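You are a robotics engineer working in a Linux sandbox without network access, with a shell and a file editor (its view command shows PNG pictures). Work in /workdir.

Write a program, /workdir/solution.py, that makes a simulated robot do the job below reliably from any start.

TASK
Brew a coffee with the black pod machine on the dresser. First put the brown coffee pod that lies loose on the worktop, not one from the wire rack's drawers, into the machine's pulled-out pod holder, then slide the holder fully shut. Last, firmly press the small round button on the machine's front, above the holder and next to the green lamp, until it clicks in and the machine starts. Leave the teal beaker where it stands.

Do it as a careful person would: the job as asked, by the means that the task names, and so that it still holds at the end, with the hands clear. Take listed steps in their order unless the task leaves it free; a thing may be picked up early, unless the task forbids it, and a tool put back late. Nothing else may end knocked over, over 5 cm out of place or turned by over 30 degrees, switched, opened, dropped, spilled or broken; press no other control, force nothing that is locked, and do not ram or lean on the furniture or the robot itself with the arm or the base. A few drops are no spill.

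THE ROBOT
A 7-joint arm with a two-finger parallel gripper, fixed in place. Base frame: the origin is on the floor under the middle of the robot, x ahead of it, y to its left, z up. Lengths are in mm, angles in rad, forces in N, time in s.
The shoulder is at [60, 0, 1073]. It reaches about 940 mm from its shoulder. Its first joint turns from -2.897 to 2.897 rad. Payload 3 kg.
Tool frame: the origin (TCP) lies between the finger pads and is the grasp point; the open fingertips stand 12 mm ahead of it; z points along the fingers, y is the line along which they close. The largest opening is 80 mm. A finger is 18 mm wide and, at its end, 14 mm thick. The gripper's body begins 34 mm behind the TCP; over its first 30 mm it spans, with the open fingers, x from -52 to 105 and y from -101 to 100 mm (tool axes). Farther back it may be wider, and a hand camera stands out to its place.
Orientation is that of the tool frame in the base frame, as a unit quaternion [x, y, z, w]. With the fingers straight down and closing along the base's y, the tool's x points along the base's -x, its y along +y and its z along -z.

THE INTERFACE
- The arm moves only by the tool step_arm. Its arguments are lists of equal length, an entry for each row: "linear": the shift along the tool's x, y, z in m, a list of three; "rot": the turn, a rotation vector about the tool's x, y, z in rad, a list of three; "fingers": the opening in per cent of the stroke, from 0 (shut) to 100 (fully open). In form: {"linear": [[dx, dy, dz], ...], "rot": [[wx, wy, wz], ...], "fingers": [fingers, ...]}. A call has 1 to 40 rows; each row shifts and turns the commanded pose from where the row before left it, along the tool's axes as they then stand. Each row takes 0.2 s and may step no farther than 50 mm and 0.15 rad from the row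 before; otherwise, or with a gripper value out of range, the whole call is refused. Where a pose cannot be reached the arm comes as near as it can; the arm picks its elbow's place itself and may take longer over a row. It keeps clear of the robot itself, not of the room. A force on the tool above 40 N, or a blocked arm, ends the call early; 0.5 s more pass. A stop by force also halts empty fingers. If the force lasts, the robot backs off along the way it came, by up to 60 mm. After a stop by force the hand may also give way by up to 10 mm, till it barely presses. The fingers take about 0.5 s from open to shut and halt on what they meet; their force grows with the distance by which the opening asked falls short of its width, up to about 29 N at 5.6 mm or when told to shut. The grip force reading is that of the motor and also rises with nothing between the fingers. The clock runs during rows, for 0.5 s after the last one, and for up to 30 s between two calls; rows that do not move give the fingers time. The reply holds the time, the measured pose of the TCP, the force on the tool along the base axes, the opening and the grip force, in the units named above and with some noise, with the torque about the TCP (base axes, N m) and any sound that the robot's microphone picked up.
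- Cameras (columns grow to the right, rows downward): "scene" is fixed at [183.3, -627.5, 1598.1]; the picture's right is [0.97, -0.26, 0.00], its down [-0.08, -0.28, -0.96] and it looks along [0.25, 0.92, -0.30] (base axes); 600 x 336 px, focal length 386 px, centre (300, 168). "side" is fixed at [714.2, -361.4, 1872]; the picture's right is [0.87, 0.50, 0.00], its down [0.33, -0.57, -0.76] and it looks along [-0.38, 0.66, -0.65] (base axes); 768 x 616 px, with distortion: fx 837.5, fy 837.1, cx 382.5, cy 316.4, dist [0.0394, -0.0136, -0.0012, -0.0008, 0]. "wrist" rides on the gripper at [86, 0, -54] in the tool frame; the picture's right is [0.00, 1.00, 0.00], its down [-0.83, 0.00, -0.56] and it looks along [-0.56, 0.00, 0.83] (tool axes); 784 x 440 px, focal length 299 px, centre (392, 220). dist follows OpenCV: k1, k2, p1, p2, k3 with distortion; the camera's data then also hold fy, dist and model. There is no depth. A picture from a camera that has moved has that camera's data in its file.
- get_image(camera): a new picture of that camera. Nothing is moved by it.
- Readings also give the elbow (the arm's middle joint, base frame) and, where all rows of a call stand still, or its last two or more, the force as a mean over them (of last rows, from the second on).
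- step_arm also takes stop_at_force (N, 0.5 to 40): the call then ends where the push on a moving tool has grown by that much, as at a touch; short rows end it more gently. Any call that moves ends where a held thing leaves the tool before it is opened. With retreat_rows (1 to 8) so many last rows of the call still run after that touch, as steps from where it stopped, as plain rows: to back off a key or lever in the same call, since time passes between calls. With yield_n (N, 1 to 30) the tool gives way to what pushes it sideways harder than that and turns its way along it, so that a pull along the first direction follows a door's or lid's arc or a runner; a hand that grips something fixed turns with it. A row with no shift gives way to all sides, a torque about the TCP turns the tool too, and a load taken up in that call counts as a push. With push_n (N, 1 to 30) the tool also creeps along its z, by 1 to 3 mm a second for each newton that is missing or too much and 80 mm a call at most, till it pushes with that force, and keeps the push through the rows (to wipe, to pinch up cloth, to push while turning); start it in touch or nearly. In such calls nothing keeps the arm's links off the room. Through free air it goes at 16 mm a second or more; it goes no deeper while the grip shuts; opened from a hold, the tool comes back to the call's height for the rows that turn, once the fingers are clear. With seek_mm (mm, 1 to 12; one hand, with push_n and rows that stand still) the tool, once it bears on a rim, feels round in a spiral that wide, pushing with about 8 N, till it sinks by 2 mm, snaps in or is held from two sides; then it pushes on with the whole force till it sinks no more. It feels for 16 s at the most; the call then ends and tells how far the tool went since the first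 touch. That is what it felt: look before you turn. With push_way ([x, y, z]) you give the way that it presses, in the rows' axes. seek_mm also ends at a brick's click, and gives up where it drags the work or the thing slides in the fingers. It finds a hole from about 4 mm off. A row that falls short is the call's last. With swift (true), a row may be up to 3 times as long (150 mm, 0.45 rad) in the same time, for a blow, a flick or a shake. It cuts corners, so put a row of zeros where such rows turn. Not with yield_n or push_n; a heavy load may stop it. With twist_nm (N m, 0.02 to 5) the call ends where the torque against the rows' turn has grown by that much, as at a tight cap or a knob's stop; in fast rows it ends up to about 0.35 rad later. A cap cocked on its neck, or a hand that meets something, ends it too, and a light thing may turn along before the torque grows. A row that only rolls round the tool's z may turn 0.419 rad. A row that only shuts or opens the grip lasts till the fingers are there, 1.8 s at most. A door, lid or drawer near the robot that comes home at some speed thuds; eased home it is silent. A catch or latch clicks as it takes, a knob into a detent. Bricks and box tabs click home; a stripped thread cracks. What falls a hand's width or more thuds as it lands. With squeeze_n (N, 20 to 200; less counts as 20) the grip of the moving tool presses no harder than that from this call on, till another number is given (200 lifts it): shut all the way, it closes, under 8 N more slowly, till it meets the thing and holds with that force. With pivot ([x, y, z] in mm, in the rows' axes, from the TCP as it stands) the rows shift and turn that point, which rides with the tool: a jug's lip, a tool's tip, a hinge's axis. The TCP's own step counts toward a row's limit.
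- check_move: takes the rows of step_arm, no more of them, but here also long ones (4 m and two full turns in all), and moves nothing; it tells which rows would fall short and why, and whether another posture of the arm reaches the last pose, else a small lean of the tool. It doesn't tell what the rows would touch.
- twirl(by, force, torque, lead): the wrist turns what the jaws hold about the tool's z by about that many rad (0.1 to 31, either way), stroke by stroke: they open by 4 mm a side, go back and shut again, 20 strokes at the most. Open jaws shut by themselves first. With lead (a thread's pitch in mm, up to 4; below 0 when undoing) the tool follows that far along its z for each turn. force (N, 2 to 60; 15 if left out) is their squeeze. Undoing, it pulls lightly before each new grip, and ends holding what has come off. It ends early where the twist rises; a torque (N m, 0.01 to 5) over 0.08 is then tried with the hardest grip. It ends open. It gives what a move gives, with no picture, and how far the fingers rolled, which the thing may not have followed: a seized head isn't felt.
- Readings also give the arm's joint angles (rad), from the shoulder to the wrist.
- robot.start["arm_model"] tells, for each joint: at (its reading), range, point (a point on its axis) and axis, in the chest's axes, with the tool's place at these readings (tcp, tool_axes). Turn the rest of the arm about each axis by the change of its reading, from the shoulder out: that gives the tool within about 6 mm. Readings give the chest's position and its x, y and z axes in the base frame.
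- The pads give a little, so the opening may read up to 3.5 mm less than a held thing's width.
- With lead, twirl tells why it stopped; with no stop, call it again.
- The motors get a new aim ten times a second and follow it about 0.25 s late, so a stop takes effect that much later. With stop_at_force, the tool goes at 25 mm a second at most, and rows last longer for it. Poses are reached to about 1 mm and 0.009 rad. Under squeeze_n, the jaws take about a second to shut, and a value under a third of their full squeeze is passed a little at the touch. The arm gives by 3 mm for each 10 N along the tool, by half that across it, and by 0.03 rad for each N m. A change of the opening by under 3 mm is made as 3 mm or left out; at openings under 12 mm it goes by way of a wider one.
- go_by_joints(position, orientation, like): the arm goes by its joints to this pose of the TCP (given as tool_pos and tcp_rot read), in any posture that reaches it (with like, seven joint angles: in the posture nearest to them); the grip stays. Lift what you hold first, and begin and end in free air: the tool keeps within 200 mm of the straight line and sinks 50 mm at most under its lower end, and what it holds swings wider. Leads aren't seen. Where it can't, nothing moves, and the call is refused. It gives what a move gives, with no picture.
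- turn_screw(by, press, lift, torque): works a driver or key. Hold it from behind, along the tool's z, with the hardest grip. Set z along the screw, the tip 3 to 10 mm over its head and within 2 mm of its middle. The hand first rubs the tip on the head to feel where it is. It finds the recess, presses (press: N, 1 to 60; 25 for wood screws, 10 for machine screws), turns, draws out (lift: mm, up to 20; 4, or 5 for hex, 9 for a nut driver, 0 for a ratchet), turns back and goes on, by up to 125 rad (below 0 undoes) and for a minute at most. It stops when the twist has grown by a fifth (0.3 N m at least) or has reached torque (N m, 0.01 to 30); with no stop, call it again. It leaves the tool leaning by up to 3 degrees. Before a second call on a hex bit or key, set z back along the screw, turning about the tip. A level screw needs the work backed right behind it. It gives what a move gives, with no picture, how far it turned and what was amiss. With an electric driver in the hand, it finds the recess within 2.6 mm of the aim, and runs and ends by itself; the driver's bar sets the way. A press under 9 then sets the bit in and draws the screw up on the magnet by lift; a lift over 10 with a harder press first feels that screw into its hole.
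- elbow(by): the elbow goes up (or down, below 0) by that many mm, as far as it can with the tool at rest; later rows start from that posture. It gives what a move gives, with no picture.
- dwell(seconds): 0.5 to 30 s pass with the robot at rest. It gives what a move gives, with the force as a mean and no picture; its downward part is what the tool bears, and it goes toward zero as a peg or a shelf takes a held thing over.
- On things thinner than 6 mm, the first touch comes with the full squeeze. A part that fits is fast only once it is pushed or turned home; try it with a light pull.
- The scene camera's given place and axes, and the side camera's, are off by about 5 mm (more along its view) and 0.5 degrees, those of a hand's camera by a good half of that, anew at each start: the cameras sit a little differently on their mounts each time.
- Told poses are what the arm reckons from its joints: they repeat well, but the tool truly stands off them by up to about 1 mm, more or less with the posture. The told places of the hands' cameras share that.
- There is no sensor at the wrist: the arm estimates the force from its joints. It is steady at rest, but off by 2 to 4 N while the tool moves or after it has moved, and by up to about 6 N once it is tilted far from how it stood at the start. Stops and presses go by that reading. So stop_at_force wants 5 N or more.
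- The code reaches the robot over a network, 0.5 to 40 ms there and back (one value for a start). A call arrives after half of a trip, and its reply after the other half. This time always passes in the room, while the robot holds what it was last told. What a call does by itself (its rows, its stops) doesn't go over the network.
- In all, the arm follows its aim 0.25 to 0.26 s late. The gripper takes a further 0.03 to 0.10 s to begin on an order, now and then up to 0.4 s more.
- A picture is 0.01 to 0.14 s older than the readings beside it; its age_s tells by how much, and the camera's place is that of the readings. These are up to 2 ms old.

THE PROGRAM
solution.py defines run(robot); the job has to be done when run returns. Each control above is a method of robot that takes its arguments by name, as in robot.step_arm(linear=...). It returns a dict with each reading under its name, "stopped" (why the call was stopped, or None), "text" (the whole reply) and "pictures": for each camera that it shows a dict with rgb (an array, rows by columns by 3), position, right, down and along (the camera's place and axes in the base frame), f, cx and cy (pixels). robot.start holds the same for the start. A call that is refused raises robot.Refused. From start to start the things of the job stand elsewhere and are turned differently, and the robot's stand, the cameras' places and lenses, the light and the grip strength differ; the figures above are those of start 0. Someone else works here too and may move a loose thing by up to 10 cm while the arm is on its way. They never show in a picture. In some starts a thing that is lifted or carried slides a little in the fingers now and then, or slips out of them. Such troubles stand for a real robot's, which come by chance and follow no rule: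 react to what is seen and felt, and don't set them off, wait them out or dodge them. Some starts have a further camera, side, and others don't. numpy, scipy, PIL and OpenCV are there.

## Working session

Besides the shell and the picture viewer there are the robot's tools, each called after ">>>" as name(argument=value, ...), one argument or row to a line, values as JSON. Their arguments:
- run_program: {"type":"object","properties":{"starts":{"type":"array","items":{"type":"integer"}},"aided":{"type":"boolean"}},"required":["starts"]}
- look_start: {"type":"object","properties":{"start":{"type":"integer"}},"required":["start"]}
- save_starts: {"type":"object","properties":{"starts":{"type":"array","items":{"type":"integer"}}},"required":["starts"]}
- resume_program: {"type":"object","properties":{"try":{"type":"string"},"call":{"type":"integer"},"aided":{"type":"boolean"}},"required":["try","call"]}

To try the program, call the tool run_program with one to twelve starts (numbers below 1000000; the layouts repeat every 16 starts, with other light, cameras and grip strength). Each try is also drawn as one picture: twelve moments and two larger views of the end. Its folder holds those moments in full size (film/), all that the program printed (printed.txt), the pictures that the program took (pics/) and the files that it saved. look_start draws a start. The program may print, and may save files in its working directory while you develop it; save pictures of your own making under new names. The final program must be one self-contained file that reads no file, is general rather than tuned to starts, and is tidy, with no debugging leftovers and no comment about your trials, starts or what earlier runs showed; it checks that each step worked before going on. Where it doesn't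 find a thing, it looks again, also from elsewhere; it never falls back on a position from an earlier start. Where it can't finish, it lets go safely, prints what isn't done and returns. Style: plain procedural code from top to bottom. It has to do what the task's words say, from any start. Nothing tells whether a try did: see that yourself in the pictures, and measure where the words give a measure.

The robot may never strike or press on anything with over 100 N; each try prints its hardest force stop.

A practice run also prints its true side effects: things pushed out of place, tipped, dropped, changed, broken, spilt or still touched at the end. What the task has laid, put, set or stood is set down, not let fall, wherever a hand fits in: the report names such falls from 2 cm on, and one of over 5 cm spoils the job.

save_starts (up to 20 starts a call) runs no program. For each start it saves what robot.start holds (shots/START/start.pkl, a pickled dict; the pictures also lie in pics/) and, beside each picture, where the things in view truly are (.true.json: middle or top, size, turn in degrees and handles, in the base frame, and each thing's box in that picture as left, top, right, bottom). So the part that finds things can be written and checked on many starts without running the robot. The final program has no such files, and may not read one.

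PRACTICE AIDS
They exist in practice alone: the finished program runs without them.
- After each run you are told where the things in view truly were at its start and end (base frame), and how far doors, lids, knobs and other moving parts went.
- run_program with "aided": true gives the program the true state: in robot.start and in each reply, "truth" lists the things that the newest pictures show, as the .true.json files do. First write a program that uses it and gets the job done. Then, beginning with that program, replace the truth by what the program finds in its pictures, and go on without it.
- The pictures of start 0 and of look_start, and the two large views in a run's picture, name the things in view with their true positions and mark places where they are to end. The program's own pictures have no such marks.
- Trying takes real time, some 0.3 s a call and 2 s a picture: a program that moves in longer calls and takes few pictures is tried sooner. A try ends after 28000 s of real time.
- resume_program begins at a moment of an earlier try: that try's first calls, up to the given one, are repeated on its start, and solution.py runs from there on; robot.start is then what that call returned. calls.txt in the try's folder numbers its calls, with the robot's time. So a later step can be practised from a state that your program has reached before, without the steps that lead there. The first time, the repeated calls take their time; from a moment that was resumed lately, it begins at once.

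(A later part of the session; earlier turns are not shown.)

```bash
cd /workdir && wc -l main.py && cat main.py | sed -n 1,330p
```

```text
997 main.py
"""Brew a coffee: put the loose pod into the holder, slide the holder shut, press the button.

Lengths are in mm. Once the machine is found, all places are in its frame: the origin is the middle
of the pulled-out holder's floor, x points into the machine, y to its left and z up.
"""
import itertools
from functools import partial
from types import SimpleNamespace

import cv2
import numpy as np
from scipy.ndimage import map_coordinates
from scipy.spatial.transform import Rotation

# The machine.
BUTTON = np.array([39.5, -30.0, 88.0])
BUTTON_RADIUS = 9.0
LAMP = np.array([44.0, 40.0, 88.0])
BEAKER = np.array([84.0, 0.0, -102.0])
PLATE = np.array([[-42, 32.8, -6], [-42, 32.8, 41], [-42, -32.8, 41], [-42, -32.8, -6]])
TAB_TIP = np.array([-70.0, 0.0, 17.0])
HOLDER_TRAVEL = 85.0
HOLDER_DEPTH = 32.0

# The dresser it stands on, and what is in the way there, as boxes given by two corners.
WORKTOP_LEVEL = -346.0
WORKTOP_CORNERS = np.array([[-137, -330], [450, 1300]], float)
FURNITURE = np.array([
    [[-1, -135, -346], [385, 135, -166]],    # wire rack
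    [[-22, -45, -346], [8, 45, -190]],       # its handles
    [[19, -75, -166], [370, 75, -145]],      # drip tray
    [[39, -72, -145], [370, 72, 124]],       # machine and beaker
    [[-70, -34, -9], [45, 34, 39]],          # holder
    [[154, 146, -346], [450, 1300, 800]],    # china cupboard
    [[119, 287, -280], [160, 327, -242]],    # its knobs
    [[119, 540, -280], [160, 580, -242]],
    [[119, 793, -280], [160, 833, -242]],
    [[119, 630, -150], [160, 745, 50]],
    [[150, -330, 165], [450, 170, 800]],     # wall cabinet
], float)

# The pod: circles round its axis as (radius, height over its middle).
POD_CIRCLES = np.array([[22.5, 15], [22.5, 12], [19.5, 12], [15.5, -15]])
POD_RADIUS = 22.5
POD_HEIGHT = 30.0
POD_LYING_TILT = np.radians(75)

# The hand, in tool axes.
HAND_BOXES = np.array([
    [[-10, -54, -34], [10, 54, 12]],         # fingers
    [[-26, -101, -65], [26, 103, -34]],      # body
    [[-35, -101, -110], [35, 103, -65]],
    [[-52, -24, -90], [105, 24, -44]],       # camera and connector
    [[-55, -92, -150], [55, 55, -100]],      # flange
], float)
SHOULDER_OFFSET = np.array([60.0, 0.0, 0.0])
UPPER_ARM, FOREARM, FOREARM_BEND, WRIST_OFFSET, WRIST_HEIGHT, ARM_RADIUS = 327.0, 393.0, 65.0, 88.0, 207.0, 62.0
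PAD_EDGE = np.array([[11.1, 8.0, 9.1], [11.1, 8.0, -4.5], [-6.6, 8.0, -4.5]])
FINGER_REACH = 14.7
OPEN, SHUT = 100, 0

UP = np.array([0.0, 0.0, 1.0])
GRIP_TILT = np.radians(25)
PUT_TILTS = np.radians([25, 12, 0, -15, -32, -48])
PICK_TILTS = np.radians([25, 12, 0, -15, -32, -48, -60])
GRIP_HEIGHT = 17.5
CARRY_HEIGHT = 84.0


# ---------------------------------------------------------------- geometry

def turn_about_z(angle):
    return Rotation.from_rotvec([0, 0, angle]).as_matrix()


def hand_axes(yaw, tilt):
    """Tool axes with the fingers leaning forward from straight down by tilt, facing along yaw."""
    s, c = np.sin(tilt), np.cos(tilt)
    return turn_about_z(yaw) @ np.array([[-c, 0, s], [0, 1, 0], [-s, 0, -c]])


def grid(*ranges):
    return np.array(list(itertools.product(*ranges)), float)


def circle(centre, axis, radius, count=24):
    first = np.cross(axis, [0, 1, 0] if abs(axis[1]) < 0.9 else [1, 0, 0])
    first = first / np.linalg.norm(first)
    angle = np.linspace(0, 2 * np.pi, count + 1)[:, None]
    return centre + radius * (np.cos(angle) * first + np.sin(angle) * np.cross(axis, first))


def outline(corners, step):
    """Points along a line through the corners, each paired with a point 1 mm further along it."""
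    pairs = []
    for a, b in zip(corners[:-1], corners[1:]):
        length = np.linalg.norm(b - a)
        count = max(1, round(length / step))
        points = a + np.outer((np.arange(count) + 0.5) / count, b - a)
        pairs.append(np.stack([points, points + (b - a) / length], 1))
    return np.concatenate(pairs)


def box_surface(low, high, step=14):
    points = grid(*[np.linspace(a, b, 2 + int((b - a) / step)) for a, b in zip(low, high)])
    return points[((points == low) | (points == high)).any(1)]


HAND_POINTS = np.concatenate([box_surface(*box) for box in HAND_BOXES])


def square_to(direction, vector):
    """The unit vector square to the direction that is nearest to the vector."""
    rest = vector - (vector @ direction) * direction
    return rest / np.linalg.norm(rest)


def furniture_distance(points):
    beyond = np.maximum(FURNITURE[:, None, 0] - points, points - FURNITURE[:, None, 1])
    return (np.linalg.norm(np.maximum(beyond, 0), axis=-1) + np.minimum(beyond.max(-1), 0)).min()


def clearance(arm, position, axes):
    """Least distance of hand and forearm from the furniture; below zero inside it.

    The elbow is up, but may swing to either side when the hand is turned far round.
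    """
    knuckle = position - WRIST_HEIGHT * axes[:, 2]
    wrist = knuckle + WRIST_OFFSET * square_to(axes[:, 2], arm.shoulder + 250 * UP - knuckle)
    reach = np.linalg.norm(wrist - arm.shoulder)
    outward = (wrist - arm.shoulder) / reach
    along = min(UPPER_ARM, (UPPER_ARM ** 2 - FOREARM ** 2 + reach ** 2) / (2 * reach))
    up = square_to(outward, UP)
    left = np.cross(up, outward)
    swing = 0.35 * max(0, 0.3 - axes[:, 1] @ left)
    links = [np.linspace(knuckle, wrist, 3)]
    for angle in {swing, -swing}:
        side = np.cos(angle) * up + np.sin(angle) * left
        elbow = arm.shoulder + along * outward + np.sqrt(UPPER_ARM ** 2 - along ** 2) * side
        bend = elbow + 0.3 * (wrist - elbow) + FOREARM_BEND * square_to((wrist - elbow) / FOREARM, side)
        links += [np.linspace(wrist, bend, 7), np.linspace(bend, elbow, 4)]
    return min(furniture_distance(position + HAND_POINTS @ axes.T), furniture_distance(np.vstack(links)) - ARM_RADIUS)


def climb(score, start, steps, rounds):
    """Pattern search for the highest score, which rates an array of guesses at once."""
    best, steps = np.array(start, float), np.array(steps, float)
    moves = grid(*[(0, -1, 1)] * len(best))
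    for _ in range(rounds):
        for _ in range(12):
            scores = score(best + moves * steps)
            pick = np.argmax(scores)
            best = best + moves[pick] * steps
            if pick == 0:
                break
        steps = steps / 2
    return best, scores[pick]


# ---------------------------------------------------------------- motion

FRONT_VIEW = (np.array([-75.0, 0, 115]), hand_axes(0, np.radians(30)))
OVER_HOLDER = (np.array([-4.0, 0, CARRY_HEIGHT]), hand_axes(0, GRIP_TILT))
OVER_TAB = (np.array([-105.0, 0, CARRY_HEIGHT]), hand_axes(0, np.radians(45)))
BEFORE_TAB = (np.array([-105.0, 0, 19]), OVER_TAB[1])
HAND_CLEAR = (np.array([-160.0, 0, 150]), hand_axes(0, np.radians(20)))


def tool_pose(arm):
    axes = Rotation.from_quat(arm.reading["tcp_rot"]).as_matrix()
    return (np.array(arm.reading["tool_pos"]) - arm.origin) @ arm.axes, arm.axes.T @ axes


def outward_yaw(arm, place):
    return np.arctan2(*(place - arm.shoulder)[1::-1])


def between(start, goal, step, turn):
    """Poses that lead straight from start to goal, no more than step and turn apart."""
    shift = np.asarray(goal[0]) - start[0]
    twist = Rotation.from_matrix(start[1].T @ goal[1]).as_rotvec()
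    count = int(np.ceil(max(1, np.linalg.norm(shift) / step, np.linalg.norm(twist) / turn)))
    return [(start[0] + shift * k / count, start[1] @ Rotation.from_rotvec(twist * k / count).as_matrix())
            for k in range(1, count + 1)]


def rows_for(start, poses, fingers):
    linear, rot = [], []
    for before, after in zip([start] + poses, poses):
        linear.append(((after[0] - before[0]) @ before[1] / 1000).tolist())
        rot.append(Rotation.from_matrix(before[1].T @ after[1]).as_rotvec().tolist())
    return {"linear": linear, "rot": rot, "fingers": [fingers] * len(poses)}


def through(start, stations, step, turn):
    poses = [start]
    for station in stations:
        poses += between(poses[-1], station, step, turn)
    return poses[1:]


def move(arm, position, axes, step=28, settle=1, via=(), **options):
    """Go straight to the pose, or by way of the poses via, step mm a row; tell whether the hand got there."""
    poses = through(tool_pose(arm), [*via, (position, axes)], step, 0.12)
    poses += poses[-1:] * settle
    arm.heard = ""
    for first in range(0, len(poses), 40):
        rows = rows_for(tool_pose(arm), poses[first:first + 40], arm.fingers)
        try:
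            arm.reading = arm.robot.step_arm(**rows, **options)
        except arm.robot.Refused:
            return False
        arm.heard += " ".join(line for line in arm.reading["text"].splitlines() if line.startswith("heard"))
        if arm.reading["stopped"]:
            return False
    return np.linalg.norm(tool_pose(arm)[0] - position) < 5


def raise_elbow(arm):
    """Keep the elbow from drifting sideways, where it would use up the shoulder's range."""
    if abs(arm.reading["joint angles"][2]) > 0.35:
        arm.reading = arm.robot.elbow(by=200)


def set_fingers(arm, opening):
    arm.fingers = opening
    arm.reading = arm.robot.step_arm(linear=[[0, 0, 0]] * 3, rot=[[0, 0, 0]] * 3, fingers=[opening] * 3)


def in_reach(arm, stations):
    start = tool_pose(arm)
    rows = rows_for(start, through(start, stations, 200, 0.6), arm.fingers)
    try:
        return "would fall short" not in arm.robot.check_move(**rows)
    except arm.robot.Refused:
        return False


def plan_route(arm, position, axes, beyond=()):
    """Stations that lead to the pose clear of the furniture, with the poses beyond in reach too."""
    start, goal = tool_pose(arm), (np.asarray(position, float), axes)
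    if clearance(arm, *goal) < 0:
        return None
    needed = min(15, clearance(arm, *start) - 1, clearance(arm, *goal) - 1)
    routes = [[goal]]
    for x in (-60, -120, -190):
        back = [(np.array([min(x, p[0]), p[1], p[2]]), r) for p, r in (start, goal)]
        high, low = sorted((start, goal), key=lambda pose: -pose[0][2])
        corner = (np.array([min(x, low[0][0]), low[0][1], high[0][2]]), low[1])
        routes += [[corner, goal], [back[1], goal], [back[0], back[1], goal], [back[0], corner, back[1], goal]]
    clear = (route for route in routes
             if all(clearance(arm, *pose) >= needed for pose in through(start, route, 20, 0.15)))
    return next((route for route in itertools.islice(clear, 2) if in_reach(arm, route + list(beyond))), None)


def glide(arm, position, axes, step=28):
    """Go straight to the pose, slowly and feeling for a touch wherever the furniture is near."""
    poses = between(tool_pose(arm), (position, axes), 10, 0.06)
    for tight, stretch in itertools.groupby(poses, lambda pose: clearance(arm, *pose) < 12):
        care = {"step": 3, "stop_at_force": 12} if tight else {"step": step}
        if not move(arm, *list(stretch)[-1], **care):
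            return False
    return True


def travel(arm, position, axes, step=28):
    route = plan_route(arm, position, axes)
    if route is None:
        return False
    arm.trail += through(tool_pose(arm), route, 500, 1.0)
    if not all(glide(arm, *station, step=step) for station in route):
        print("DBG travel failed", np.round(position), arm.reading["stopped"], tool_pose(arm)[0].round())  # DBG
        return False
    raise_elbow(arm)
    return True


def back_out(arm):
    """Retrace the hand's way until the machine's front is within reach again, which unwinds the arm."""
    for (x, y, z), axes in arm.trail[::-1]:
        if plan_route(arm, *FRONT_VIEW):
            break
        print("DBG back", np.round([x, y, z]))
        travel(arm, [x, y, max(z, WORKTOP_LEVEL + 80)], axes)
    arm.trail.clear()


# ---------------------------------------------------------------- pictures

def project(view, points):
    offset = np.asarray(points, float) - view["position"]
    depth = np.maximum(offset @ view["along"], 1.0)
    return np.stack([view["f"] * (offset @ view["right"]) / depth + view["cx"],
                     view["f"] * (offset @ view["down"]) / depth + view["cy"]], -1)


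def rays(view, pixels):
    x, y = (pixels[..., :1] - view["cx"]) / view["f"], (pixels[..., 1:] - view["cy"]) / view["f"]
    return x * view["right"] + y * view["down"] + view["along"]


def reframed(view, origin, axes):
    moved = {name: np.asarray(view[name]) @ axes for name in ("right", "down", "along")}
    return {**view, **moved, "position": (np.asarray(view["position"]) - origin) @ axes}


def look(arm):
    """A picture of the hand camera, with the camera's corrected place in the working frame."""
    view = reframed(arm.robot.get_image(camera="wrist")["pictures"]["wrist"], arm.origin, arm.axes)
    position, axes = tool_pose(arm)
    view["position"] = view["position"] + axes @ arm.mount
    view["finger_row"] = int(project(view, position + axes @ [14, 0, 14])[1])
    return view


def red_shade(view, blur):
    return cv2.GaussianBlur(np.log(view["rgb"][..., 0].astype(np.float32) + 12), (0, 0), blur)


def edge_score(view, shade, edges, blur):
    """How clearly the picture is brighter on the right of the edges than on their left, up to 1."""
    pixels = project(view, edges)
    at, along = pixels[..., 0, :], pixels[..., 1, :] - pixels[..., 0, :]
    across = 1.3 * blur * along[..., ::-1] * [-1, 1] / (np.linalg.norm(along, axis=-1, keepdims=True) + 1e-9)
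    right, left = (map_coordinates(shade, [p[..., 1], p[..., 0]], order=1, mode="nearest")
                   for p in (at + across, at - across))
    return np.tanh(1.5 * (right - left)).mean(-1)


def mount_error(view, pose, width):
```

```bash
cd /workdir && cat main.py | sed -n 330,900p
```

```text
def mount_error(view, pose, width):
    """Where the hand camera truly sits, in tool axes, from the edges of the finger pads."""
    pad = PAD_EDGE + [0, width / 2, 0]
    edges = np.concatenate([outline(pad * [1, -1, 1], 1), outline(pad[::-1], 1)])
    guesses = grid(*[np.arange(-9, 9.1, 1.5)] * 3)
    for blur in (3, 1):
        shade = red_shade(view, blur)

        def score(shifts):
            return edge_score(view, shade, pose[0] + (edges - shifts[:, None, None]) @ pose[1].T, blur)

        shift, quality = climb(score, guesses[np.argmax(score(guesses))], [blur / 3] * 3, 3)
        guesses = shift[None]
    return shift, quality


# ---------------------------------------------------------------- finding the machine

def teal_blobs(view):
    """Middles and areas of the teal patches in a picture."""
    red, green, blue = cv2.GaussianBlur(view["rgb"].astype(np.float32), (0, 0), 1).transpose(2, 0, 1)
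    teal = (green > 1.45 * red + 8) & (blue > 1.3 * red + 8) & (green > 0.8 * blue)
    _, _, stats, middles = cv2.connectedComponentsWithStats(teal.astype(np.uint8))
    return [(middle, area) for middle, area in zip(middles[1:], stats[1:, cv2.CC_STAT_AREA]) if area >= 25]


def find_beaker(views):
    """The point where the sight lines of two beaker-sized teal patches meet best."""
    sightings = [(view, middle, area) for view in views for middle, area in teal_blobs(view)]
    best, best_rating = None, 0
    for pair in itertools.combinations(sightings, 2):
        eyes = np.array([view["position"] for view, _, _ in pair], float)
        lines = np.array([rays(view, middle) for view, middle, _ in pair])
        if np.linalg.norm(np.cross(*(lines / np.linalg.norm(lines, axis=1, keepdims=True)))) < 0.15:
            continue
        depths = np.linalg.lstsq(lines.T * [1, -1], eyes[1] - eyes[0], rcond=None)[0]
        ends = eyes + depths[:, None] * lines
        areas = [area * (depth / view["f"]) ** 2 for (view, _, area), depth in zip(pair, depths)]
        gap = np.linalg.norm(ends[0] - ends[1])
        if depths.min() > 100 and gap < 50 and 400 < min(areas) and max(areas) < 16000:
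            rating = min(areas) / (gap + 15)
            if rating > best_rating:
                best, best_rating = ends.mean(0), rating
    return best


BUTTON_EDGE = outline(circle(BUTTON, np.array([1.0, 0, 0]), BUTTON_RADIUS, 16), 4)
PLATE_EDGE = outline(PLATE, 4)


def placed(edges, guesses):
    """The edges for each guess of the button's place and the machine's yaw."""
    turns = Rotation.from_rotvec(np.outer(guesses[:, 3], UP)).as_matrix()
    edges = np.broadcast_to(edges - BUTTON, (len(guesses),) + edges.shape[-3:])
    return np.einsum("gij,gnkj->gnki", turns, edges) + guesses[:, None, None, :3]


def refine_machine(views, guesses, from_front, turning=True):
    """Improve the best guess of (button x, y, z, yaw, slide); None unless button and plate show there.

    The plate has a dark ground only from the front. With such a view last, the slide is fitted too.
    """
    for blur in (3, 1.8, 1):
        shaded = [(view, red_shade(view, blur)) for view in views]

        def scores(trials):
            button = placed(BUTTON_EDGE, trials)
            plate = placed(PLATE_EDGE + trials[:, 4, None, None, None] * [1, 0, 0], trials)
            return np.array([np.mean([edge_score(*pair, button, blur) for pair in shaded], 0),
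                             np.mean([edge_score(*pair, plate, blur) for pair in shaded[-1 if from_front else 0:]], 0)])

        steps = np.array([0.7, 0.7, 0.7, 0.01 * turning, 0.7 * from_front]) * blur
        start = guesses[np.argmax(scores(guesses).sum(0))]
        guesses = climb(lambda trials: [2, 1] @ scores(trials), start, steps, 4)[0][None]
    print("DBG machine", guesses[0].round(2), scores(guesses)[:, 0].round(2))
    button_score, plate_score = scores(guesses)[:, 0]
    return guesses[0] if button_score > 0.55 and plate_score > (0.45 if from_front else 0.2) else None


def search_machine(views, beaker, heading):
    """Look for the button above the beaker, then for the yaw at which the plate shows below it."""
    spots = beaker + (BUTTON - BEAKER) * UP + grid(range(-80, 81, 4), range(-80, 81, 4), range(-20, 69, 4))
    guesses = np.c_[spots, np.tile([heading, 0], (len(spots), 1))]
    edges = placed(BUTTON_EDGE[::2], guesses)
    scores = np.min([edge_score(view, red_shade(view, 3), edges, 3) for view in views], 0)
    yaws = heading + np.radians(np.arange(-70, 71, 2))
    guesses = [[*spot, yaw, 0] for spot in spots[np.argsort(-scores)[:40]] for yaw in yaws
               if np.linalg.norm((spot + turn_about_z(yaw) @ (BEAKER - BUTTON) - beaker)[:2]) < 30]
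    return refine_machine(views, np.array(guesses), from_front=False) if guesses else None


def set_frame(arm, origin, axes):
    arm.origin, arm.axes = origin, axes
    arm.shoulder = (SHOULDER_OFFSET + arm.reading["chest position"] - origin) @ axes


def adopt_frame(arm, fit):
    """Make the fitted machine's frame the working frame."""
    axes = turn_about_z(fit[3])
    set_frame(arm, arm.origin + arm.axes @ (fit[:3] - axes @ BUTTON), arm.axes @ axes)
    arm.slide = fit[4]


def survey_machine(arm, turning):
    """Measure the machine's place and its holder's slide from both sides and from the front."""
    views = []
    for side in (1, -1):
        if travel(arm, [-130, 60 * side, 140], hand_axes(-0.25 * side, np.radians(30))):
            views.append(look(arm))
    if not views or not travel(arm, *FRONT_VIEW):
        return False
    views.append(look(arm))
    yaws = np.radians(np.arange(-10, 11, 2)) if turning else [0]
    shifts = grid(range(-12, 25, 4), range(-8, 9, 4), [0], yaws, np.arange(0, HOLDER_TRAVEL + 1, 5))
    fit = refine_machine(views, np.r_[BUTTON, 0, 0] + shifts, from_front=True, turning=turning)
    if fit is not None:
        adopt_frame(arm, fit)
    return fit is not None


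def calibrated_look(arm):
    """Measure from the finger pads where the hand camera sits, and give the picture with that place."""
    view, pose = look(arm), tool_pose(arm)
    shift, quality = mount_error(view, pose, arm.reading["width"])
    print("DBG mount", shift.round(1), round(quality, 2))
    if quality > 0.5:
        arm.mount = arm.mount + shift
        view["position"] = view["position"] + pose[1] @ shift
    return view


def sight_beaker(arm):
    """The beaker's rough place, from the first pictures or else from a look round."""
    home = tool_pose(arm)[0]
    views = [reframed(view, arm.origin, arm.axes) for view in arm.robot.start["pictures"].values()]
    beaker = find_beaker(views)
    for yaw in (0.0, 0.6, -0.6, 1.2, -1.2):
        if beaker is None:
            move(arm, home, hand_axes(np.arctan2(home[1], home[0]) + yaw, np.radians(20)))
            views.append(look(arm))
            beaker = find_beaker(views)
    return beaker


def locate_machine(arm):
    """Go toward the beaker and find the machine above it, from further sides if need be."""
    beaker = sight_beaker(arm)
    if beaker is None:
        return False
    for swings in ((-0.22, 0.22), (0.25, -0.15), (-0.2, -0.55), (0.2, 0.55)):
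        heading, views = outward_yaw(arm, beaker), []
        for swing in swings:
            place = beaker + turn_about_z(heading + swing) @ [-270, 0, 270]
            move(arm, place, hand_axes(heading + swing, np.radians(30)))
            raise_elbow(arm)
            views.append(calibrated_look(arm))
        nearer = find_beaker(views)
        if nearer is None:
            continue
        beaker = nearer
        fit = search_machine(views, beaker, heading)
        if fit is not None:
            adopt_frame(arm, fit)
            if survey_machine(arm, turning=True):
                return True
            set_frame(arm, np.zeros(3), np.eye(3))
    return False


# ---------------------------------------------------------------- seeing the pod

def resting_pod(tilt, x, y, heading=0):
    """Middle and axis of a pod that rests on the worktop, its lid tilted toward the heading."""
    axis = turn_about_z(heading) @ [np.sin(tilt), 0, np.cos(tilt)]
    lowest = min(height * np.cos(tilt) - radius * abs(np.sin(tilt)) for radius, height in POD_CIRCLES)
    return np.array([x, y, WORKTOP_LEVEL - lowest]), axis


def brownness(view):
    red, _, blue = cv2.GaussianBlur(view["rgb"].astype(np.float32), (0, 0), 0.9).transpose(2, 0, 1)
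    return (red - blue) / (red + blue + 20)


def open_worktop(view):
    """The pixels that show the worktop with no furniture in the way."""
    height, width = view["rgb"].shape[:2]
    eye, lines = view["position"], rays(view, np.dstack(np.meshgrid(np.arange(width), np.arange(height)))) + 1e-9
    depth = (WORKTOP_LEVEL - eye[2]) / lines[..., 2]
    hits = eye[:2] + depth[..., None] * lines[..., :2]
    free = (depth > 0) & (hits > WORKTOP_CORNERS[0]).all(-1) & (hits < WORKTOP_CORNERS[1]).all(-1)
    free[view["finger_row"]:] = False
    lines, depth, unhidden = lines[free], depth[free], True
    for low, high in FURNITURE:
        a, b = (low - 2 - eye) / lines, (high + 2 - eye) / lines
        enter, leave = np.minimum(a, b).max(-1), np.maximum(a, b).min(-1)
        unhidden &= (enter > leave) | (enter > depth) | (leave < 0)
    free[free] = unhidden
    return free


POD_POINTS = np.array([circle(height * UP, UP, radius) for radius, height in POD_CIRCLES])


def pod_patch(view, brown, centre):
    """The picture round this place at 0.6 mm a pixel, as evidence for the pod's body and for its lid."""
    size = 200
    zoom = (centre - view["position"]) @ view["along"] / view["f"] / 0.6
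    corner = size / 2 - zoom * project(view, centre)
    brown = cv2.warpAffine(brown, np.c_[zoom * np.eye(2), corner], (size, size), borderValue=np.nan)
    known, brown = ~np.isnan(brown), np.nan_to_num(brown)
    filled = cv2.morphologyEx(brown, cv2.MORPH_CLOSE, cv2.getStructuringElement(cv2.MORPH_ELLIPSE, (23, 23)))
    body = np.clip((filled - 0.16) / 0.12, -1, 1)
    lettering = (body > 0.3) & (brown < 0.6 * filled)
    return {**view, "f": view["f"] * zoom, "cx": view["cx"] * zoom + corner[0], "cy": view["cy"] * zoom + corner[1],
            "body": body * known, "lid": (2.0 * lettering - 0.2) * known}


def pod_match(patch, centre, axis):
    """How well a pod in this pose covers what is brown, and its lid what is lettered; about 1 at best."""
    across = square_to(axis, np.array([0.0, 1.0, -1.0]))
    turn = np.array([across, np.cross(axis, across), axis])
    pixels = np.round(16 * project(patch, centre + POD_POINTS @ turn)).clip(-1e5, 1e5).astype(np.int32)
    body, lid = np.zeros((2,) + patch["body"].shape, np.uint8)
    for mask, part in ((body, pixels[:2]), (body, pixels[2:]), (lid, pixels[:1])):
        cv2.fillConvexPoly(mask, cv2.convexHull(part.reshape(-1, 2)), 1, shift=4)
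    lid_shows = (patch["position"] - centre) @ axis > POD_HEIGHT / 2
    return (patch["body"][body > 0].sum() + lid_shows * patch["lid"][lid > 0].sum()) / 5000


def fit_pod(patches, pose_for, guesses, steps):
    def score(trials):
        return np.mean([[pod_match(patch, *pose_for(*trial)) for trial in trials] for patch in patches], 0)

    values, match = climb(score, guesses[np.argmax(score(guesses))], steps, 4)
    centre, axis = pose_for(*values)
    return SimpleNamespace(centre=centre, axis=axis, match=match)


def brown_on_worktop(view):
    """How much browner than the worktop each pixel is; not a number where the worktop doesn't show."""
    free, brown = open_worktop(view), brownness(view)
    return np.where(free, brown - np.median(brown[free] if free.any() else 0), np.nan).astype(np.float32)


def see_pod(*views):
    """The pod that lies loose in these pictures, upright, upside down or on its side; or None."""
    view = views[-1]
    browns = [brown_on_worktop(each) for each in views]
    blobs = cv2.morphologyEx((browns[-1] > 0.22).astype(np.uint8), cv2.MORPH_CLOSE, np.ones((7, 7)))
    _, _, stats, middles = cv2.connectedComponentsWithStats(blobs)
    pods = []
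    for area, middle in zip(stats[1:, cv2.CC_STAT_AREA], middles[1:]):
        line = rays(view, middle)
        depth = (WORKTOP_LEVEL + POD_HEIGHT / 2 - view["position"][2]) / line[2]
        if not 250 < area * (depth / view["f"]) ** 2 < 4000:
            continue
        x, y, _ = centre = view["position"] + depth * line
        patches = [pod_patch(each, brown, centre) for each, brown in zip(views, browns)]
        for tilt in (0, np.pi):
            pods.append(fit_pod(patches, partial(resting_pod, tilt), [[x, y]], [4, 4]))
        for first in range(0, 360, 60):
            guesses = grid([x - 4, x, x + 4], [y - 4, y, y + 4], np.radians([first, first + 30]))
            pods.append(fit_pod(patches, partial(resting_pod, POD_LYING_TILT), guesses, [3, 3, 0.2]))
    pods = [pod for pod in pods if pod.match > 0.18]
    return max(pods, key=lambda pod: pod.match + 0.04 * pod.axis[2], default=None)


def see_pod_again(view, sightings):
    """The pod as this picture and the last sightings show it together; they are forgotten if it has moved."""
    pod = see_pod(view)
    if pod is None:
        return None
    sightings.append((view, pod.match))
    views, matches = zip(*sightings[-4:])
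    together = see_pod(*views) if len(views) > 1 else pod
    if together is not None and together.match > 0.85 * np.mean(matches):
        return together
    del sightings[:-1]
    return pod


def see_held_pod(arm):
    """Where the pod sits between the fingers, seen against the dark machine; or None."""
    view, position = look(arm), tool_pose(arm)[0]

    def pose_for(ahead, up, lean):
        axis = np.array([np.sin(lean), 0, np.cos(lean)])
        return position + [ahead, 0, up] - GRIP_HEIGHT * axis, axis

    patch = pod_patch(view, brownness(view) - 0.05, pose_for(0, 0, 0)[0])
    pod = fit_pod([patch], pose_for, grid([0], [0, -5], np.radians(np.arange(-60, 61, 15))), [2, 2, 0.1])
    print("DBG held", (pod.centre - position).round(1), np.degrees(np.arcsin(pod.axis[0])).round(1), pod.match.round(2))
    return pod if pod.match > 0.5 else None


def pod_is_seated(arm):
    """Whether the pod's lid is seen lying level in the holder, at the height of a pod on its floor."""
    view = look(arm)
    lid = outline(circle(POD_HEIGHT * UP, -UP, POD_RADIUS - 1, 32), 5)
    places = grid(np.arange(-14, 15) + arm.slide, range(-8, 9), [0])
    scores = edge_score(view, red_shade(view, 1.5), lid + places[:, None, None], 1.5)
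    print("DBG seated", places[scores.argmax()], scores.max().round(2))
    return scores.max() > 0.5


# ---------------------------------------------------------------- handling the pod

def holding(arm):
    return arm.fingers == SHUT and arm.reading["width"] > 20


def search_pod(arm, sightings):
    """Look over the worktop, from one place after another, until the pod shows."""
    for y, yaw in ((170, 0.35), (300, -0.3), (450, 0.6), (600, 0.8), (300, 0.3), (60, 0), (-180, -0.3)):
        if any(travel(arm, [-170, y, z], hand_axes(yaw, np.radians(5))) for z in (70, -90)):
            pod = see_pod_again(look(arm), sightings)
            if pod is not None:
                return pod
    return None


def lean_at(tilt, held_axis):
    """How far from upright a held pod is with the hand at this tilt."""
    return np.arccos(np.clip(np.dot([-np.sin(tilt), 0, -np.cos(tilt)], held_axis), -1, 1))


def grip_for(pod, yaw, tilt, nudge):
    """How the hand would hold the pod at this yaw and tilt, and how near upright it could then turn it.

    With a nudge, so many mm ahead and aside, it is only a pinch off the pod's middle.
    """
    axes = hand_axes(yaw, tilt)
    held_axis = pod.axis @ axes
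    by_ends = abs(held_axis[1]) > 0.7
    if nudge:
        spot = pod.centre + turn_about_z(yaw) @ [*nudge, 0]
    elif pod.axis[2] > 0.9:
        spot = pod.centre + GRIP_HEIGHT * UP
    elif pod.axis[2] < -0.9:
        spot = pod.centre + 8 * UP
    elif by_ends:
        spot, held_axis = pod.centre + 3 * UP, np.round(held_axis)
    else:
        spot = pod.centre + POD_CIRCLES[:2, 1].mean() * pod.axis - 3 * axes[:, 2]
    spot[2] = max(spot[2], WORKTOP_LEVEL + 5 - (HAND_POINTS @ axes[2]).min())
    return SimpleNamespace(
        spot=spot, axes=axes, yaw=yaw, tilt=tilt, nudge=nudge, away=UP if tilt > 0 else -axes[:, 2],
        width=POD_HEIGHT if by_ends else 2 * POD_RADIUS, held_centre=(pod.centre - spot) @ axes, held_axis=held_axis,
        lean=min(lean_at(other, held_axis) for other in PUT_TILTS),
        ready=pod.axis[2] > 0.9 and tilt == GRIP_TILT and not nudge)


def turn_from(angle, other):
    return abs((angle - other + np.pi) % (2 * np.pi) - np.pi)


def grip_cost(arm, grip):
    """How unhandy the grip is; infinite if the hand has no room for it."""
    room = np.inf
    for height in (0, 30, 60, 100):
        room = min(room, clearance(arm, grip.spot + height * grip.away, grip.axes))
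        if room < 2:
            return np.inf
    failures = sum(np.trace(grip.axes.T @ axes) > 2.95 for axes in arm.failed_grips)
    cost = turn_from(grip.yaw, outward_yaw(arm, grip.spot) / 2) + 2 * failures + max(0, 20 - room) / 5
    if grip.nudge:
        return cost + np.square(grip.nudge).sum() / 80
    return cost + 10 * abs(grip.held_axis[1]) + 4 * grip.lean + 3 * (not grip.ready)


def places_for(arm, grip):
    """Roomy places on the worktop for the held pod, best first, as (spot, axes, way out) of the hand.

    The pod is set upright if the grip allows, else on its side with its lid to the front for the next grip.
    """
    def cost(choice):
        x, y, yaw, tilt = choice
        easy_yaw, lean = outward_yaw(arm, np.array([x, y, 0])), lean_at(tilt, grip.held_axis)
        effort = abs(y - grip.spot[1]) / 300 - x / 40 + turn_from(yaw, easy_yaw) / 2
        if lean < 0.6:
            return effort + 4 * lean
        lid = hand_axes(yaw, tilt) @ grip.held_axis
        turned_away = turn_from(np.arctan2(lid[1], lid[0]), np.pi + easy_yaw / 2)
        return effort + 6 + 2 * abs(lean - POD_LYING_TILT) + 3 * max(0, turned_away - 0.8)

    leans = {tilt: lean_at(tilt, grip.held_axis) for tilt in PUT_TILTS}
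    tilts = [tilt for tilt, lean in leans.items() if lean < 0.6 or 1 < lean < 2]
    for x, y, yaw, tilt in sorted(grid((0, -35), (280, 350, 430), np.radians(range(-180, 180, 15)), tilts), key=cost):
        axes = hand_axes(yaw, tilt)
        spot = resting_pod(leans[tilt], x, y)[0] - axes @ grip.held_centre
        away = UP if tilt > 0 else -axes[:, 2]
        if all(clearance(arm, spot + height * away, axes) > 20 for height in (0, 60)):
            yield spot, axes, away


def grip_is_feasible(arm, grip):
    """Whether the hand gets to the grip and, if the pod has to be set down again, on to a place for it."""
    gripping = [(grip.spot, grip.axes)]
    route = plan_route(arm, grip.spot + 100 * grip.away, grip.axes, beyond=gripping)
    if route is None or grip.ready or grip.nudge:
        return route is not None
    return any(in_reach(arm, route + gripping + [(spot + 60 * away, axes), (spot, axes)])
               for spot, axes, away in itertools.islice(places_for(arm, grip), 25))


def cramped(pod):
    return furniture_distance(pod.centre[None]) < 45


def choose_grip(arm, pod):
    """The handiest grip that is clear of the furniture and within reach, else such a pinch, else None.

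    Close to the furniture it is hard to see how a fallen pod lies, so there it is only pinched.
    """
    all_yaws = np.radians(np.arange(-180, 180, 10))
    square_yaws = np.arctan2(pod.axis[1], pod.axis[0]) + np.radians([0, 8, -8, 180, 188, 172, 90, 270])
    asides = (0, 8, -8, 13, -13, 18, -18)
    kinds = [(all_yaws if abs(pod.axis[2]) > 0.9 else square_yaws, [None]),
             (all_yaws, itertools.product((0, 8, -8), asides)),
             (all_yaws, itertools.product((16, -16), asides))]
    for yaws, nudges in kinds:
        grips = [grip_for(pod, *choice) for choice in itertools.product(yaws, PICK_TILTS, nudges)]
        grips = [grip for grip in grips if grip.ready or grip.nudge or not cramped(pod)]
        costs = np.array([grip_cost(arm, grip) for grip in grips])
        refused = set()
        for index in np.argsort(costs)[:np.isfinite(costs).sum()]:
            grip = grips[index]
            if (grip.yaw, grip.tilt) in refused or len(refused) >= 40:
                continue
            if grip_is_feasible(arm, grip):
                print("DBG grip", np.degrees([grip.yaw, grip.tilt, grip.lean]).round(), grip.nudge, costs[index].round(1), len(refused))
                return grip
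            refused.add((grip.yaw, grip.tilt))
    return None


def look_nearer(arm, pod, sightings):
    """The pod as seen from the nearest free place in front of it, or None."""
    for back in (60, 110, 160):
        place, axes = pod.centre + [-back, 0, 100], hand_axes(0, GRIP_TILT)
        if clearance(arm, place, axes) > 12 and travel(arm, place, axes):
            return see_pod_again(look(arm), sightings) or pod
    return pod


def close_in(arm, pod, sightings):
    """Come down over the pod, looking twice on the way; the grip for it once it lies still and as planned for."""
    if pod.axis[2] < 0.9 or cramped(pod):
        pod = look_nearer(arm, pod, sightings)
    else:
        sightings.clear()
    for _ in range(6):
        grip = choose_grip(arm, pod)
        if grip is None:
            return None
        planned = pod
        for height in (100, 42):
            there = travel(arm, grip.spot + height * grip.away, grip.axes)
            pod = there and (see_pod_again(look(arm), sightings) or grip.nudge and pod)
            if not pod:
                arm.failed_grips.append(grip.axes)
                return None
            if np.linalg.norm(pod.centre - planned.centre) > 20:
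                print("DBG moved", height, pod.centre.round(1))
                break
        else:
            print("DBG pod", pod.centre.round(1), pod.axis.round(2), pod.match.round(2), len(sightings))
            grip = grip_for(pod, grip.yaw, grip.tilt, grip.nudge)
            as_planned = len(sightings) > 1 and pod.axis @ planned.axis > np.cos(np.radians(12))
            if (as_planned or grip.nudge) and clearance(arm, grip.spot, grip.axes) > 0:
                return grip
    return None


def draw_out(arm, grip):
    """Draw the pinched pod over the worktop, away from the furniture and from the worktop's edges."""
    def room(shift):
        spot = grip.spot + shift
        pod_room = min(furniture_distance(spot[None]), *(spot[:2] - WORKTOP_CORNERS[0]))
        return pod_room + min(20, clearance(arm, spot, grip.axes))

    shifts = [turn_about_z(angle) @ [55, 0, 2] for angle in np.radians(np.arange(0, 360, 15))]
    best = max(shifts, key=lambda shift: room(shift / 4) + room(shift))
    move(arm, grip.spot + best, grip.axes, step=5, stop_at_force=12)
    print("DBG drawn", (tool_pose(arm)[0] - grip.spot).round(), arm.reading["width"], arm.reading["stopped"])


def take(arm, grip):
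    """Shut the fingers on the pod and lift it. Unless they hold it across its middle, they only draw it out."""
    glide(arm, grip.spot + 34 * grip.away, grip.axes)
    if move(arm, grip.spot, grip.axes, step=5, stop_at_force=9):
        set_fingers(arm, SHUT)
        print("DBG width", arm.reading["width"])
        if grip.nudge or not -(3 if grip.ready else 12) < arm.reading["width"] - grip.width < 3:
            if holding(arm):
                draw_out(arm, grip)
            set_fingers(arm, OPEN)
    if arm.reading["stopped"]: print("DBG take stopped", (tool_pose(arm)[0] - grip.spot).round(1))  # DBG
    arm.failed_grips = [] if holding(arm) else arm.failed_grips + [grip.axes]
    glide(arm, tool_pose(arm)[0] + 45 * grip.away, grip.axes, step=10)
    return holding(arm)


def set_on_worktop(arm, spot, axes, away):
    """Lower the held pod till it touches and let go; False if the hand doesn't get there."""
    if travel(arm, spot + 35 * UP, axes, step=20) and move(arm, spot + 6 * UP, axes, step=5, stop_at_force=9):
        move(arm, spot - UP, axes, step=1, stop_at_force=5)
    if holding(arm) and tool_pose(arm)[0][2] > spot[2] + 15:
        return False
    print("DBG down", (tool_pose(arm)[0] - spot).round(1), arm.reading["width"])
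    set_fingers(arm, OPEN)
    glide(arm, tool_pose(arm)[0] + 60 * away, tool_pose(arm)[1], step=10)
    return True


def put_down(arm, grip):
    """Set the held pod on the best place within reach, else back where it was."""
    for spot, axes, away in places_for(arm, grip):
        if plan_route(arm, spot + 35 * UP, axes, beyond=[(spot, axes), (spot + 60 * away, axes)]):
            print("DBG put", spot.round(), np.degrees([np.arctan2(-axes[0, 1], axes[1, 1]), np.arcsin(-axes[2, 0])]).round(), (axes @ grip.held_axis).round(2))
            if set_on_worktop(arm, spot, axes, away):
                return True
    arm.failed_grips.append(grip.axes)
    return set_on_worktop(arm, grip.spot, grip.axes, grip.away)


def carry_to_holder(arm):
    """Bring the pod over the holder, keeping it above the worktop and away from its edge."""
    side = np.array([1, 1 if tool_pose(arm)[0][1] > -100 else -1, 1])
    axes = OVER_HOLDER[1]
    for x, top in itertools.product((20, -20), (CARRY_HEIGHT, 0, -100, -200)):
        places = side * [[x, 300, WORKTOP_LEVEL + 75], [x, 300, top], [-28, 150, CARRY_HEIGHT],
                         [-28, 60, CARRY_HEIGHT], OVER_HOLDER[0]]
        first, *via, last = [(place, axes) for place in places]
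        if plan_route(arm, *first, beyond=[*via, last]):
            done = travel(arm, *first) and holding(arm) and move(arm, *last, via=via) and holding(arm)
            if not done: print("DBG carry ended", x, top, tool_pose(arm)[0].round(), arm.reading["width"], arm.reading["stopped"])  # DBG
            return done
    return False


def set_in_holder(arm):
    """Lower the pod until the fingers rest on the holder's walls, and let go."""
    position, axes = tool_pose(arm)
    pod = see_held_pod(arm)
    x = min(5, arm.slide - 4 - (0 if pod is None else np.clip(pod.centre[0] - position[0], -8, 8)))
    on_walls = HOLDER_DEPTH + FINGER_REACH
    move(arm, [x, 0, on_walls + 25], axes, step=10)
    for goal, step in ((on_walls + 8, 4), (on_walls - 3, 1), (on_walls - 3, 1)):
        if holding(arm) and tool_pose(arm)[0][2] > on_walls + 3.5:
            move(arm, [x, 0, goal], axes, step=step, stop_at_force=5)
    print("DBG lowered", tool_pose(arm)[0].round(1), arm.reading["width"])
    if holding(arm) and tool_pose(arm)[0][2] < on_walls + 5:
        set_fingers(arm, 70)
    move(arm, [x, 0, CARRY_HEIGHT], axes, step=10)


def pull_holder_out(arm):
    """Draw a holder that has been nudged in back out by its tab."""
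    tab, axes = TAB_TIP + [7, 0, 2], OVER_TAB[1]
    if not (travel(arm, *OVER_TAB) and move(arm, *BEFORE_TAB)):
        return
    if move(arm, tab + [arm.slide, 0, 0], axes, step=5, stop_at_force=10):
        set_fingers(arm, SHUT)
        print("DBG tab", arm.reading["width"])
        move(arm, tab, axes, step=3, stop_at_force=15)
        set_fingers(arm, OPEN)
    move(arm, *BEFORE_TAB, step=10)
    move(arm, *OVER_TAB)
    survey_machine(arm, turning=False)
```

```bash
cd /workdir && sed -n 900,1000p main.py; cat dev/build.py; cat dev/lay.py; ls runs | tail -20
```

```text
def load_pod(arm):
    """Pick the pod up and set it in the holder; one that has fallen over is stood up first."""
    misses = 0
    for _ in range(16):
        sightings = []
        pod = search_pod(arm, sightings)
        if pod: print("DBG found", pod.centre.round(1), pod.axis.round(2), pod.match.round(2))  # DBG
        grip = pod and close_in(arm, pod, sightings)
        if grip and take(arm, grip) and grip.ready and carry_to_holder(arm):
            set_in_holder(arm)
            if not holding(arm) and pod_is_seated(arm):
                return True
        if holding(arm) and not put_down(arm, grip):
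            return False
        set_fingers(arm, OPEN)
        back_out(arm)
        if survey_machine(arm, turning=False) and arm.slide > 6:
            pull_holder_out(arm)
        if not pod and travel(arm, *OVER_HOLDER) and pod_is_seated(arm):
            return True
        misses = 0 if grip else misses + 1
        if misses == 4:
            return False
    return False


# ---------------------------------------------------------------- holder and button

def shut_holder(arm):
    """Push the holder's tab with the shut fingertips until the catch takes and the holder is seen home."""
    touching, axes = TAB_TIP + [-13.5, 0, 2], OVER_TAB[1]
    for extra in (1.5, 4, 7):
        set_fingers(arm, SHUT)
        ready = touching + [arm.slide - 18, 0, 0]
        if not (move(arm, *OVER_TAB) and move(arm, *BEFORE_TAB) and move(arm, ready, axes, step=10)):
            return False
        if move(arm, touching + [max(arm.slide, HOLDER_TRAVEL - 16), 0, 0], axes, step=5, stop_at_force=15):
            move(arm, touching + [HOLDER_TRAVEL + extra, 0, 0], axes, step=1.5, settle=3, stop_at_force=20)
        print("DBG pushed", tool_pose(arm)[0].round(1), arm.heard, arm.reading["stopped"], np.round(np.array(arm.reading["contact_force"]) @ arm.axes, 1))
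        move(arm, BEFORE_TAB[0] + 10 * UP, axes, step=20)
        move(arm, *OVER_TAB)
        set_fingers(arm, OPEN)
        if survey_machine(arm, turning=False) and arm.slide > HOLDER_TRAVEL - 4.5:
            return True
    return False


def lamp_is_lit(arm):
    view = look(arm)
    column, row = project(view, LAMP).astype(int)
    patch = cv2.GaussianBlur(view["rgb"][row - 12:row + 13, column - 12:column + 13, 1], (0, 0), 1)
    print("DBG lamp", patch.max(), np.median(patch))
    return patch.max() > max(140, 2 * np.median(patch))


def start_machine(arm):
    """Press the button home in one stroke. Each press switches the machine, so the lamp has the last word."""
    axes = hand_axes(0, np.radians(55))
    touching = BUTTON - [15, 0, 0]
    depth = 6
    for _ in range(5):
        set_fingers(arm, SHUT)
        if not (move(arm, touching - [30, 0, 0], axes) and move(arm, touching - [6, 0, 0], axes, step=8)):
            return False
        move(arm, touching + [depth, 0, 0], axes, step=2, settle=2, stop_at_force=25)
        clicked = "click" in arm.heard
        print("DBG pressed", tool_pose(arm)[0].round(1), arm.heard, arm.reading["stopped"], np.round(np.array(arm.reading["contact_force"]) @ arm.axes, 1))
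        move(arm, touching - [30, 0, 0], axes, step=10)
        if not move(arm, *FRONT_VIEW):
            return False
        if lamp_is_lit(arm) and clicked:
            return True
        if not clicked:
            depth += 2
            set_fingers(arm, OPEN)
            survey_machine(arm, turning=False)
    return False


def run(robot):
    np.set_printoptions(precision=2, suppress=True)  # DBG
    arm = SimpleNamespace(robot=robot, reading=robot.start, heard="", fingers=OPEN, mount=np.zeros(3), slide=0.0,
                          failed_grips=[], trail=[])
    set_frame(arm, np.zeros(3), np.eye(3))
    if not locate_machine(arm):
        print("Not done: the machine wasn't found, so pod, holder and button are as they were.")
        return
    if not load_pod(arm):
        print("Not done: the pod isn't in the holder, the holder isn't shut and the machine isn't started.")
    elif not shut_holder(arm):
        print("Not done: the holder isn't shut and the machine isn't started.")
    elif not start_machine(arm):
        print("Not done: the machine isn't started.")
    else:
        print("The coffee is brewing.")
    travel(arm, *HAND_CLEAR)
"""main.py without its debugging lines -> solution.py"""
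lines = [l for l in open('/workdir/main.py').read().split('\n') if 'DBG' not in l]
open('/workdir/solution.py', 'w').write('\n'.join(lines))
import sys,json,glob,pickle,importlib.util,numpy as np
from types import SimpleNamespace
spec=importlib.util.spec_from_file_location('m','main.py'); m=importlib.util.module_from_spec(spec); spec.loader.exec_module(m)
def layout(k):
    hold=pod=None
    for s in [k]+[s for s in range(1000,1100) if s%16==k]:
        for f in glob.glob(f'shots/{s}/**/*.true.json',recursive=True):
            for t in json.load(open(f))['things']:
                if t['name']=='coffee machine holder': hold=t
                if t['name']=='coffee pod' and abs(t['centre'][2]-925)<3: pod=t
    o=np.array(hold['top']); R=m.turn_about_z(np.radians(hold['yaw']+180))
    return SimpleNamespace(shoulder=(np.array([60,0,1073])-o)@R), pod and (np.array(pod['centre'])-o)@R
def reach(arm,position,axes):
    knuckle = position - m.WRIST_HEIGHT * axes[:, 2]
    wrist = knuckle + m.WRIST_OFFSET * m.square_to(axes[:, 2], arm.shoulder + 250 * m.UP - knuckle)
    return np.linalg.norm(wrist-arm.shoulder)
if __name__=='__main__':
  for k in range(16):
    try: arm,pod=layout(k)
    except Exception as e: print(k,'?'); continue
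    out=[]
    pts=[np.array([0,330,-331.]) if pod is None else pod+[0,0,17.5],[20,300,-271],[20,300,-100],[20,300,84],[-28,150,84],[-28,60,84]]
    for p in pts:
        p=np.array(p,float)
        out.append('/'.join('%d,%d'%(m.clearance(arm,p,m.hand_axes(0,np.radians(t))),reach(arm,p,m.hand_axes(0,np.radians(t)))) for t in (0,25)))
    print(k,arm.shoulder[:2].round().astype(int),None if pod is None else pod[:2].round().astype(int),' | '.join(out))
  for t in (0,15,18,25): print(t,m.clearance(arm,np.array([-4,0,46.]),m.hand_axes(0,np.radians(t))),m.clearance(arm,np.array([-4,0,84.]),m.hand_axes(0,np.radians(t))))
053_start3023
053_start3024
053_start3027
053_start311
053_start4005
053_start4006
053_start4007
053_start4011
053_start412
053_start503
054_start109
054_start3021
054_start3024
054_start3027
054_start311
054_start4006
054_start4007
054_start4011
054_start412
054_start503
```

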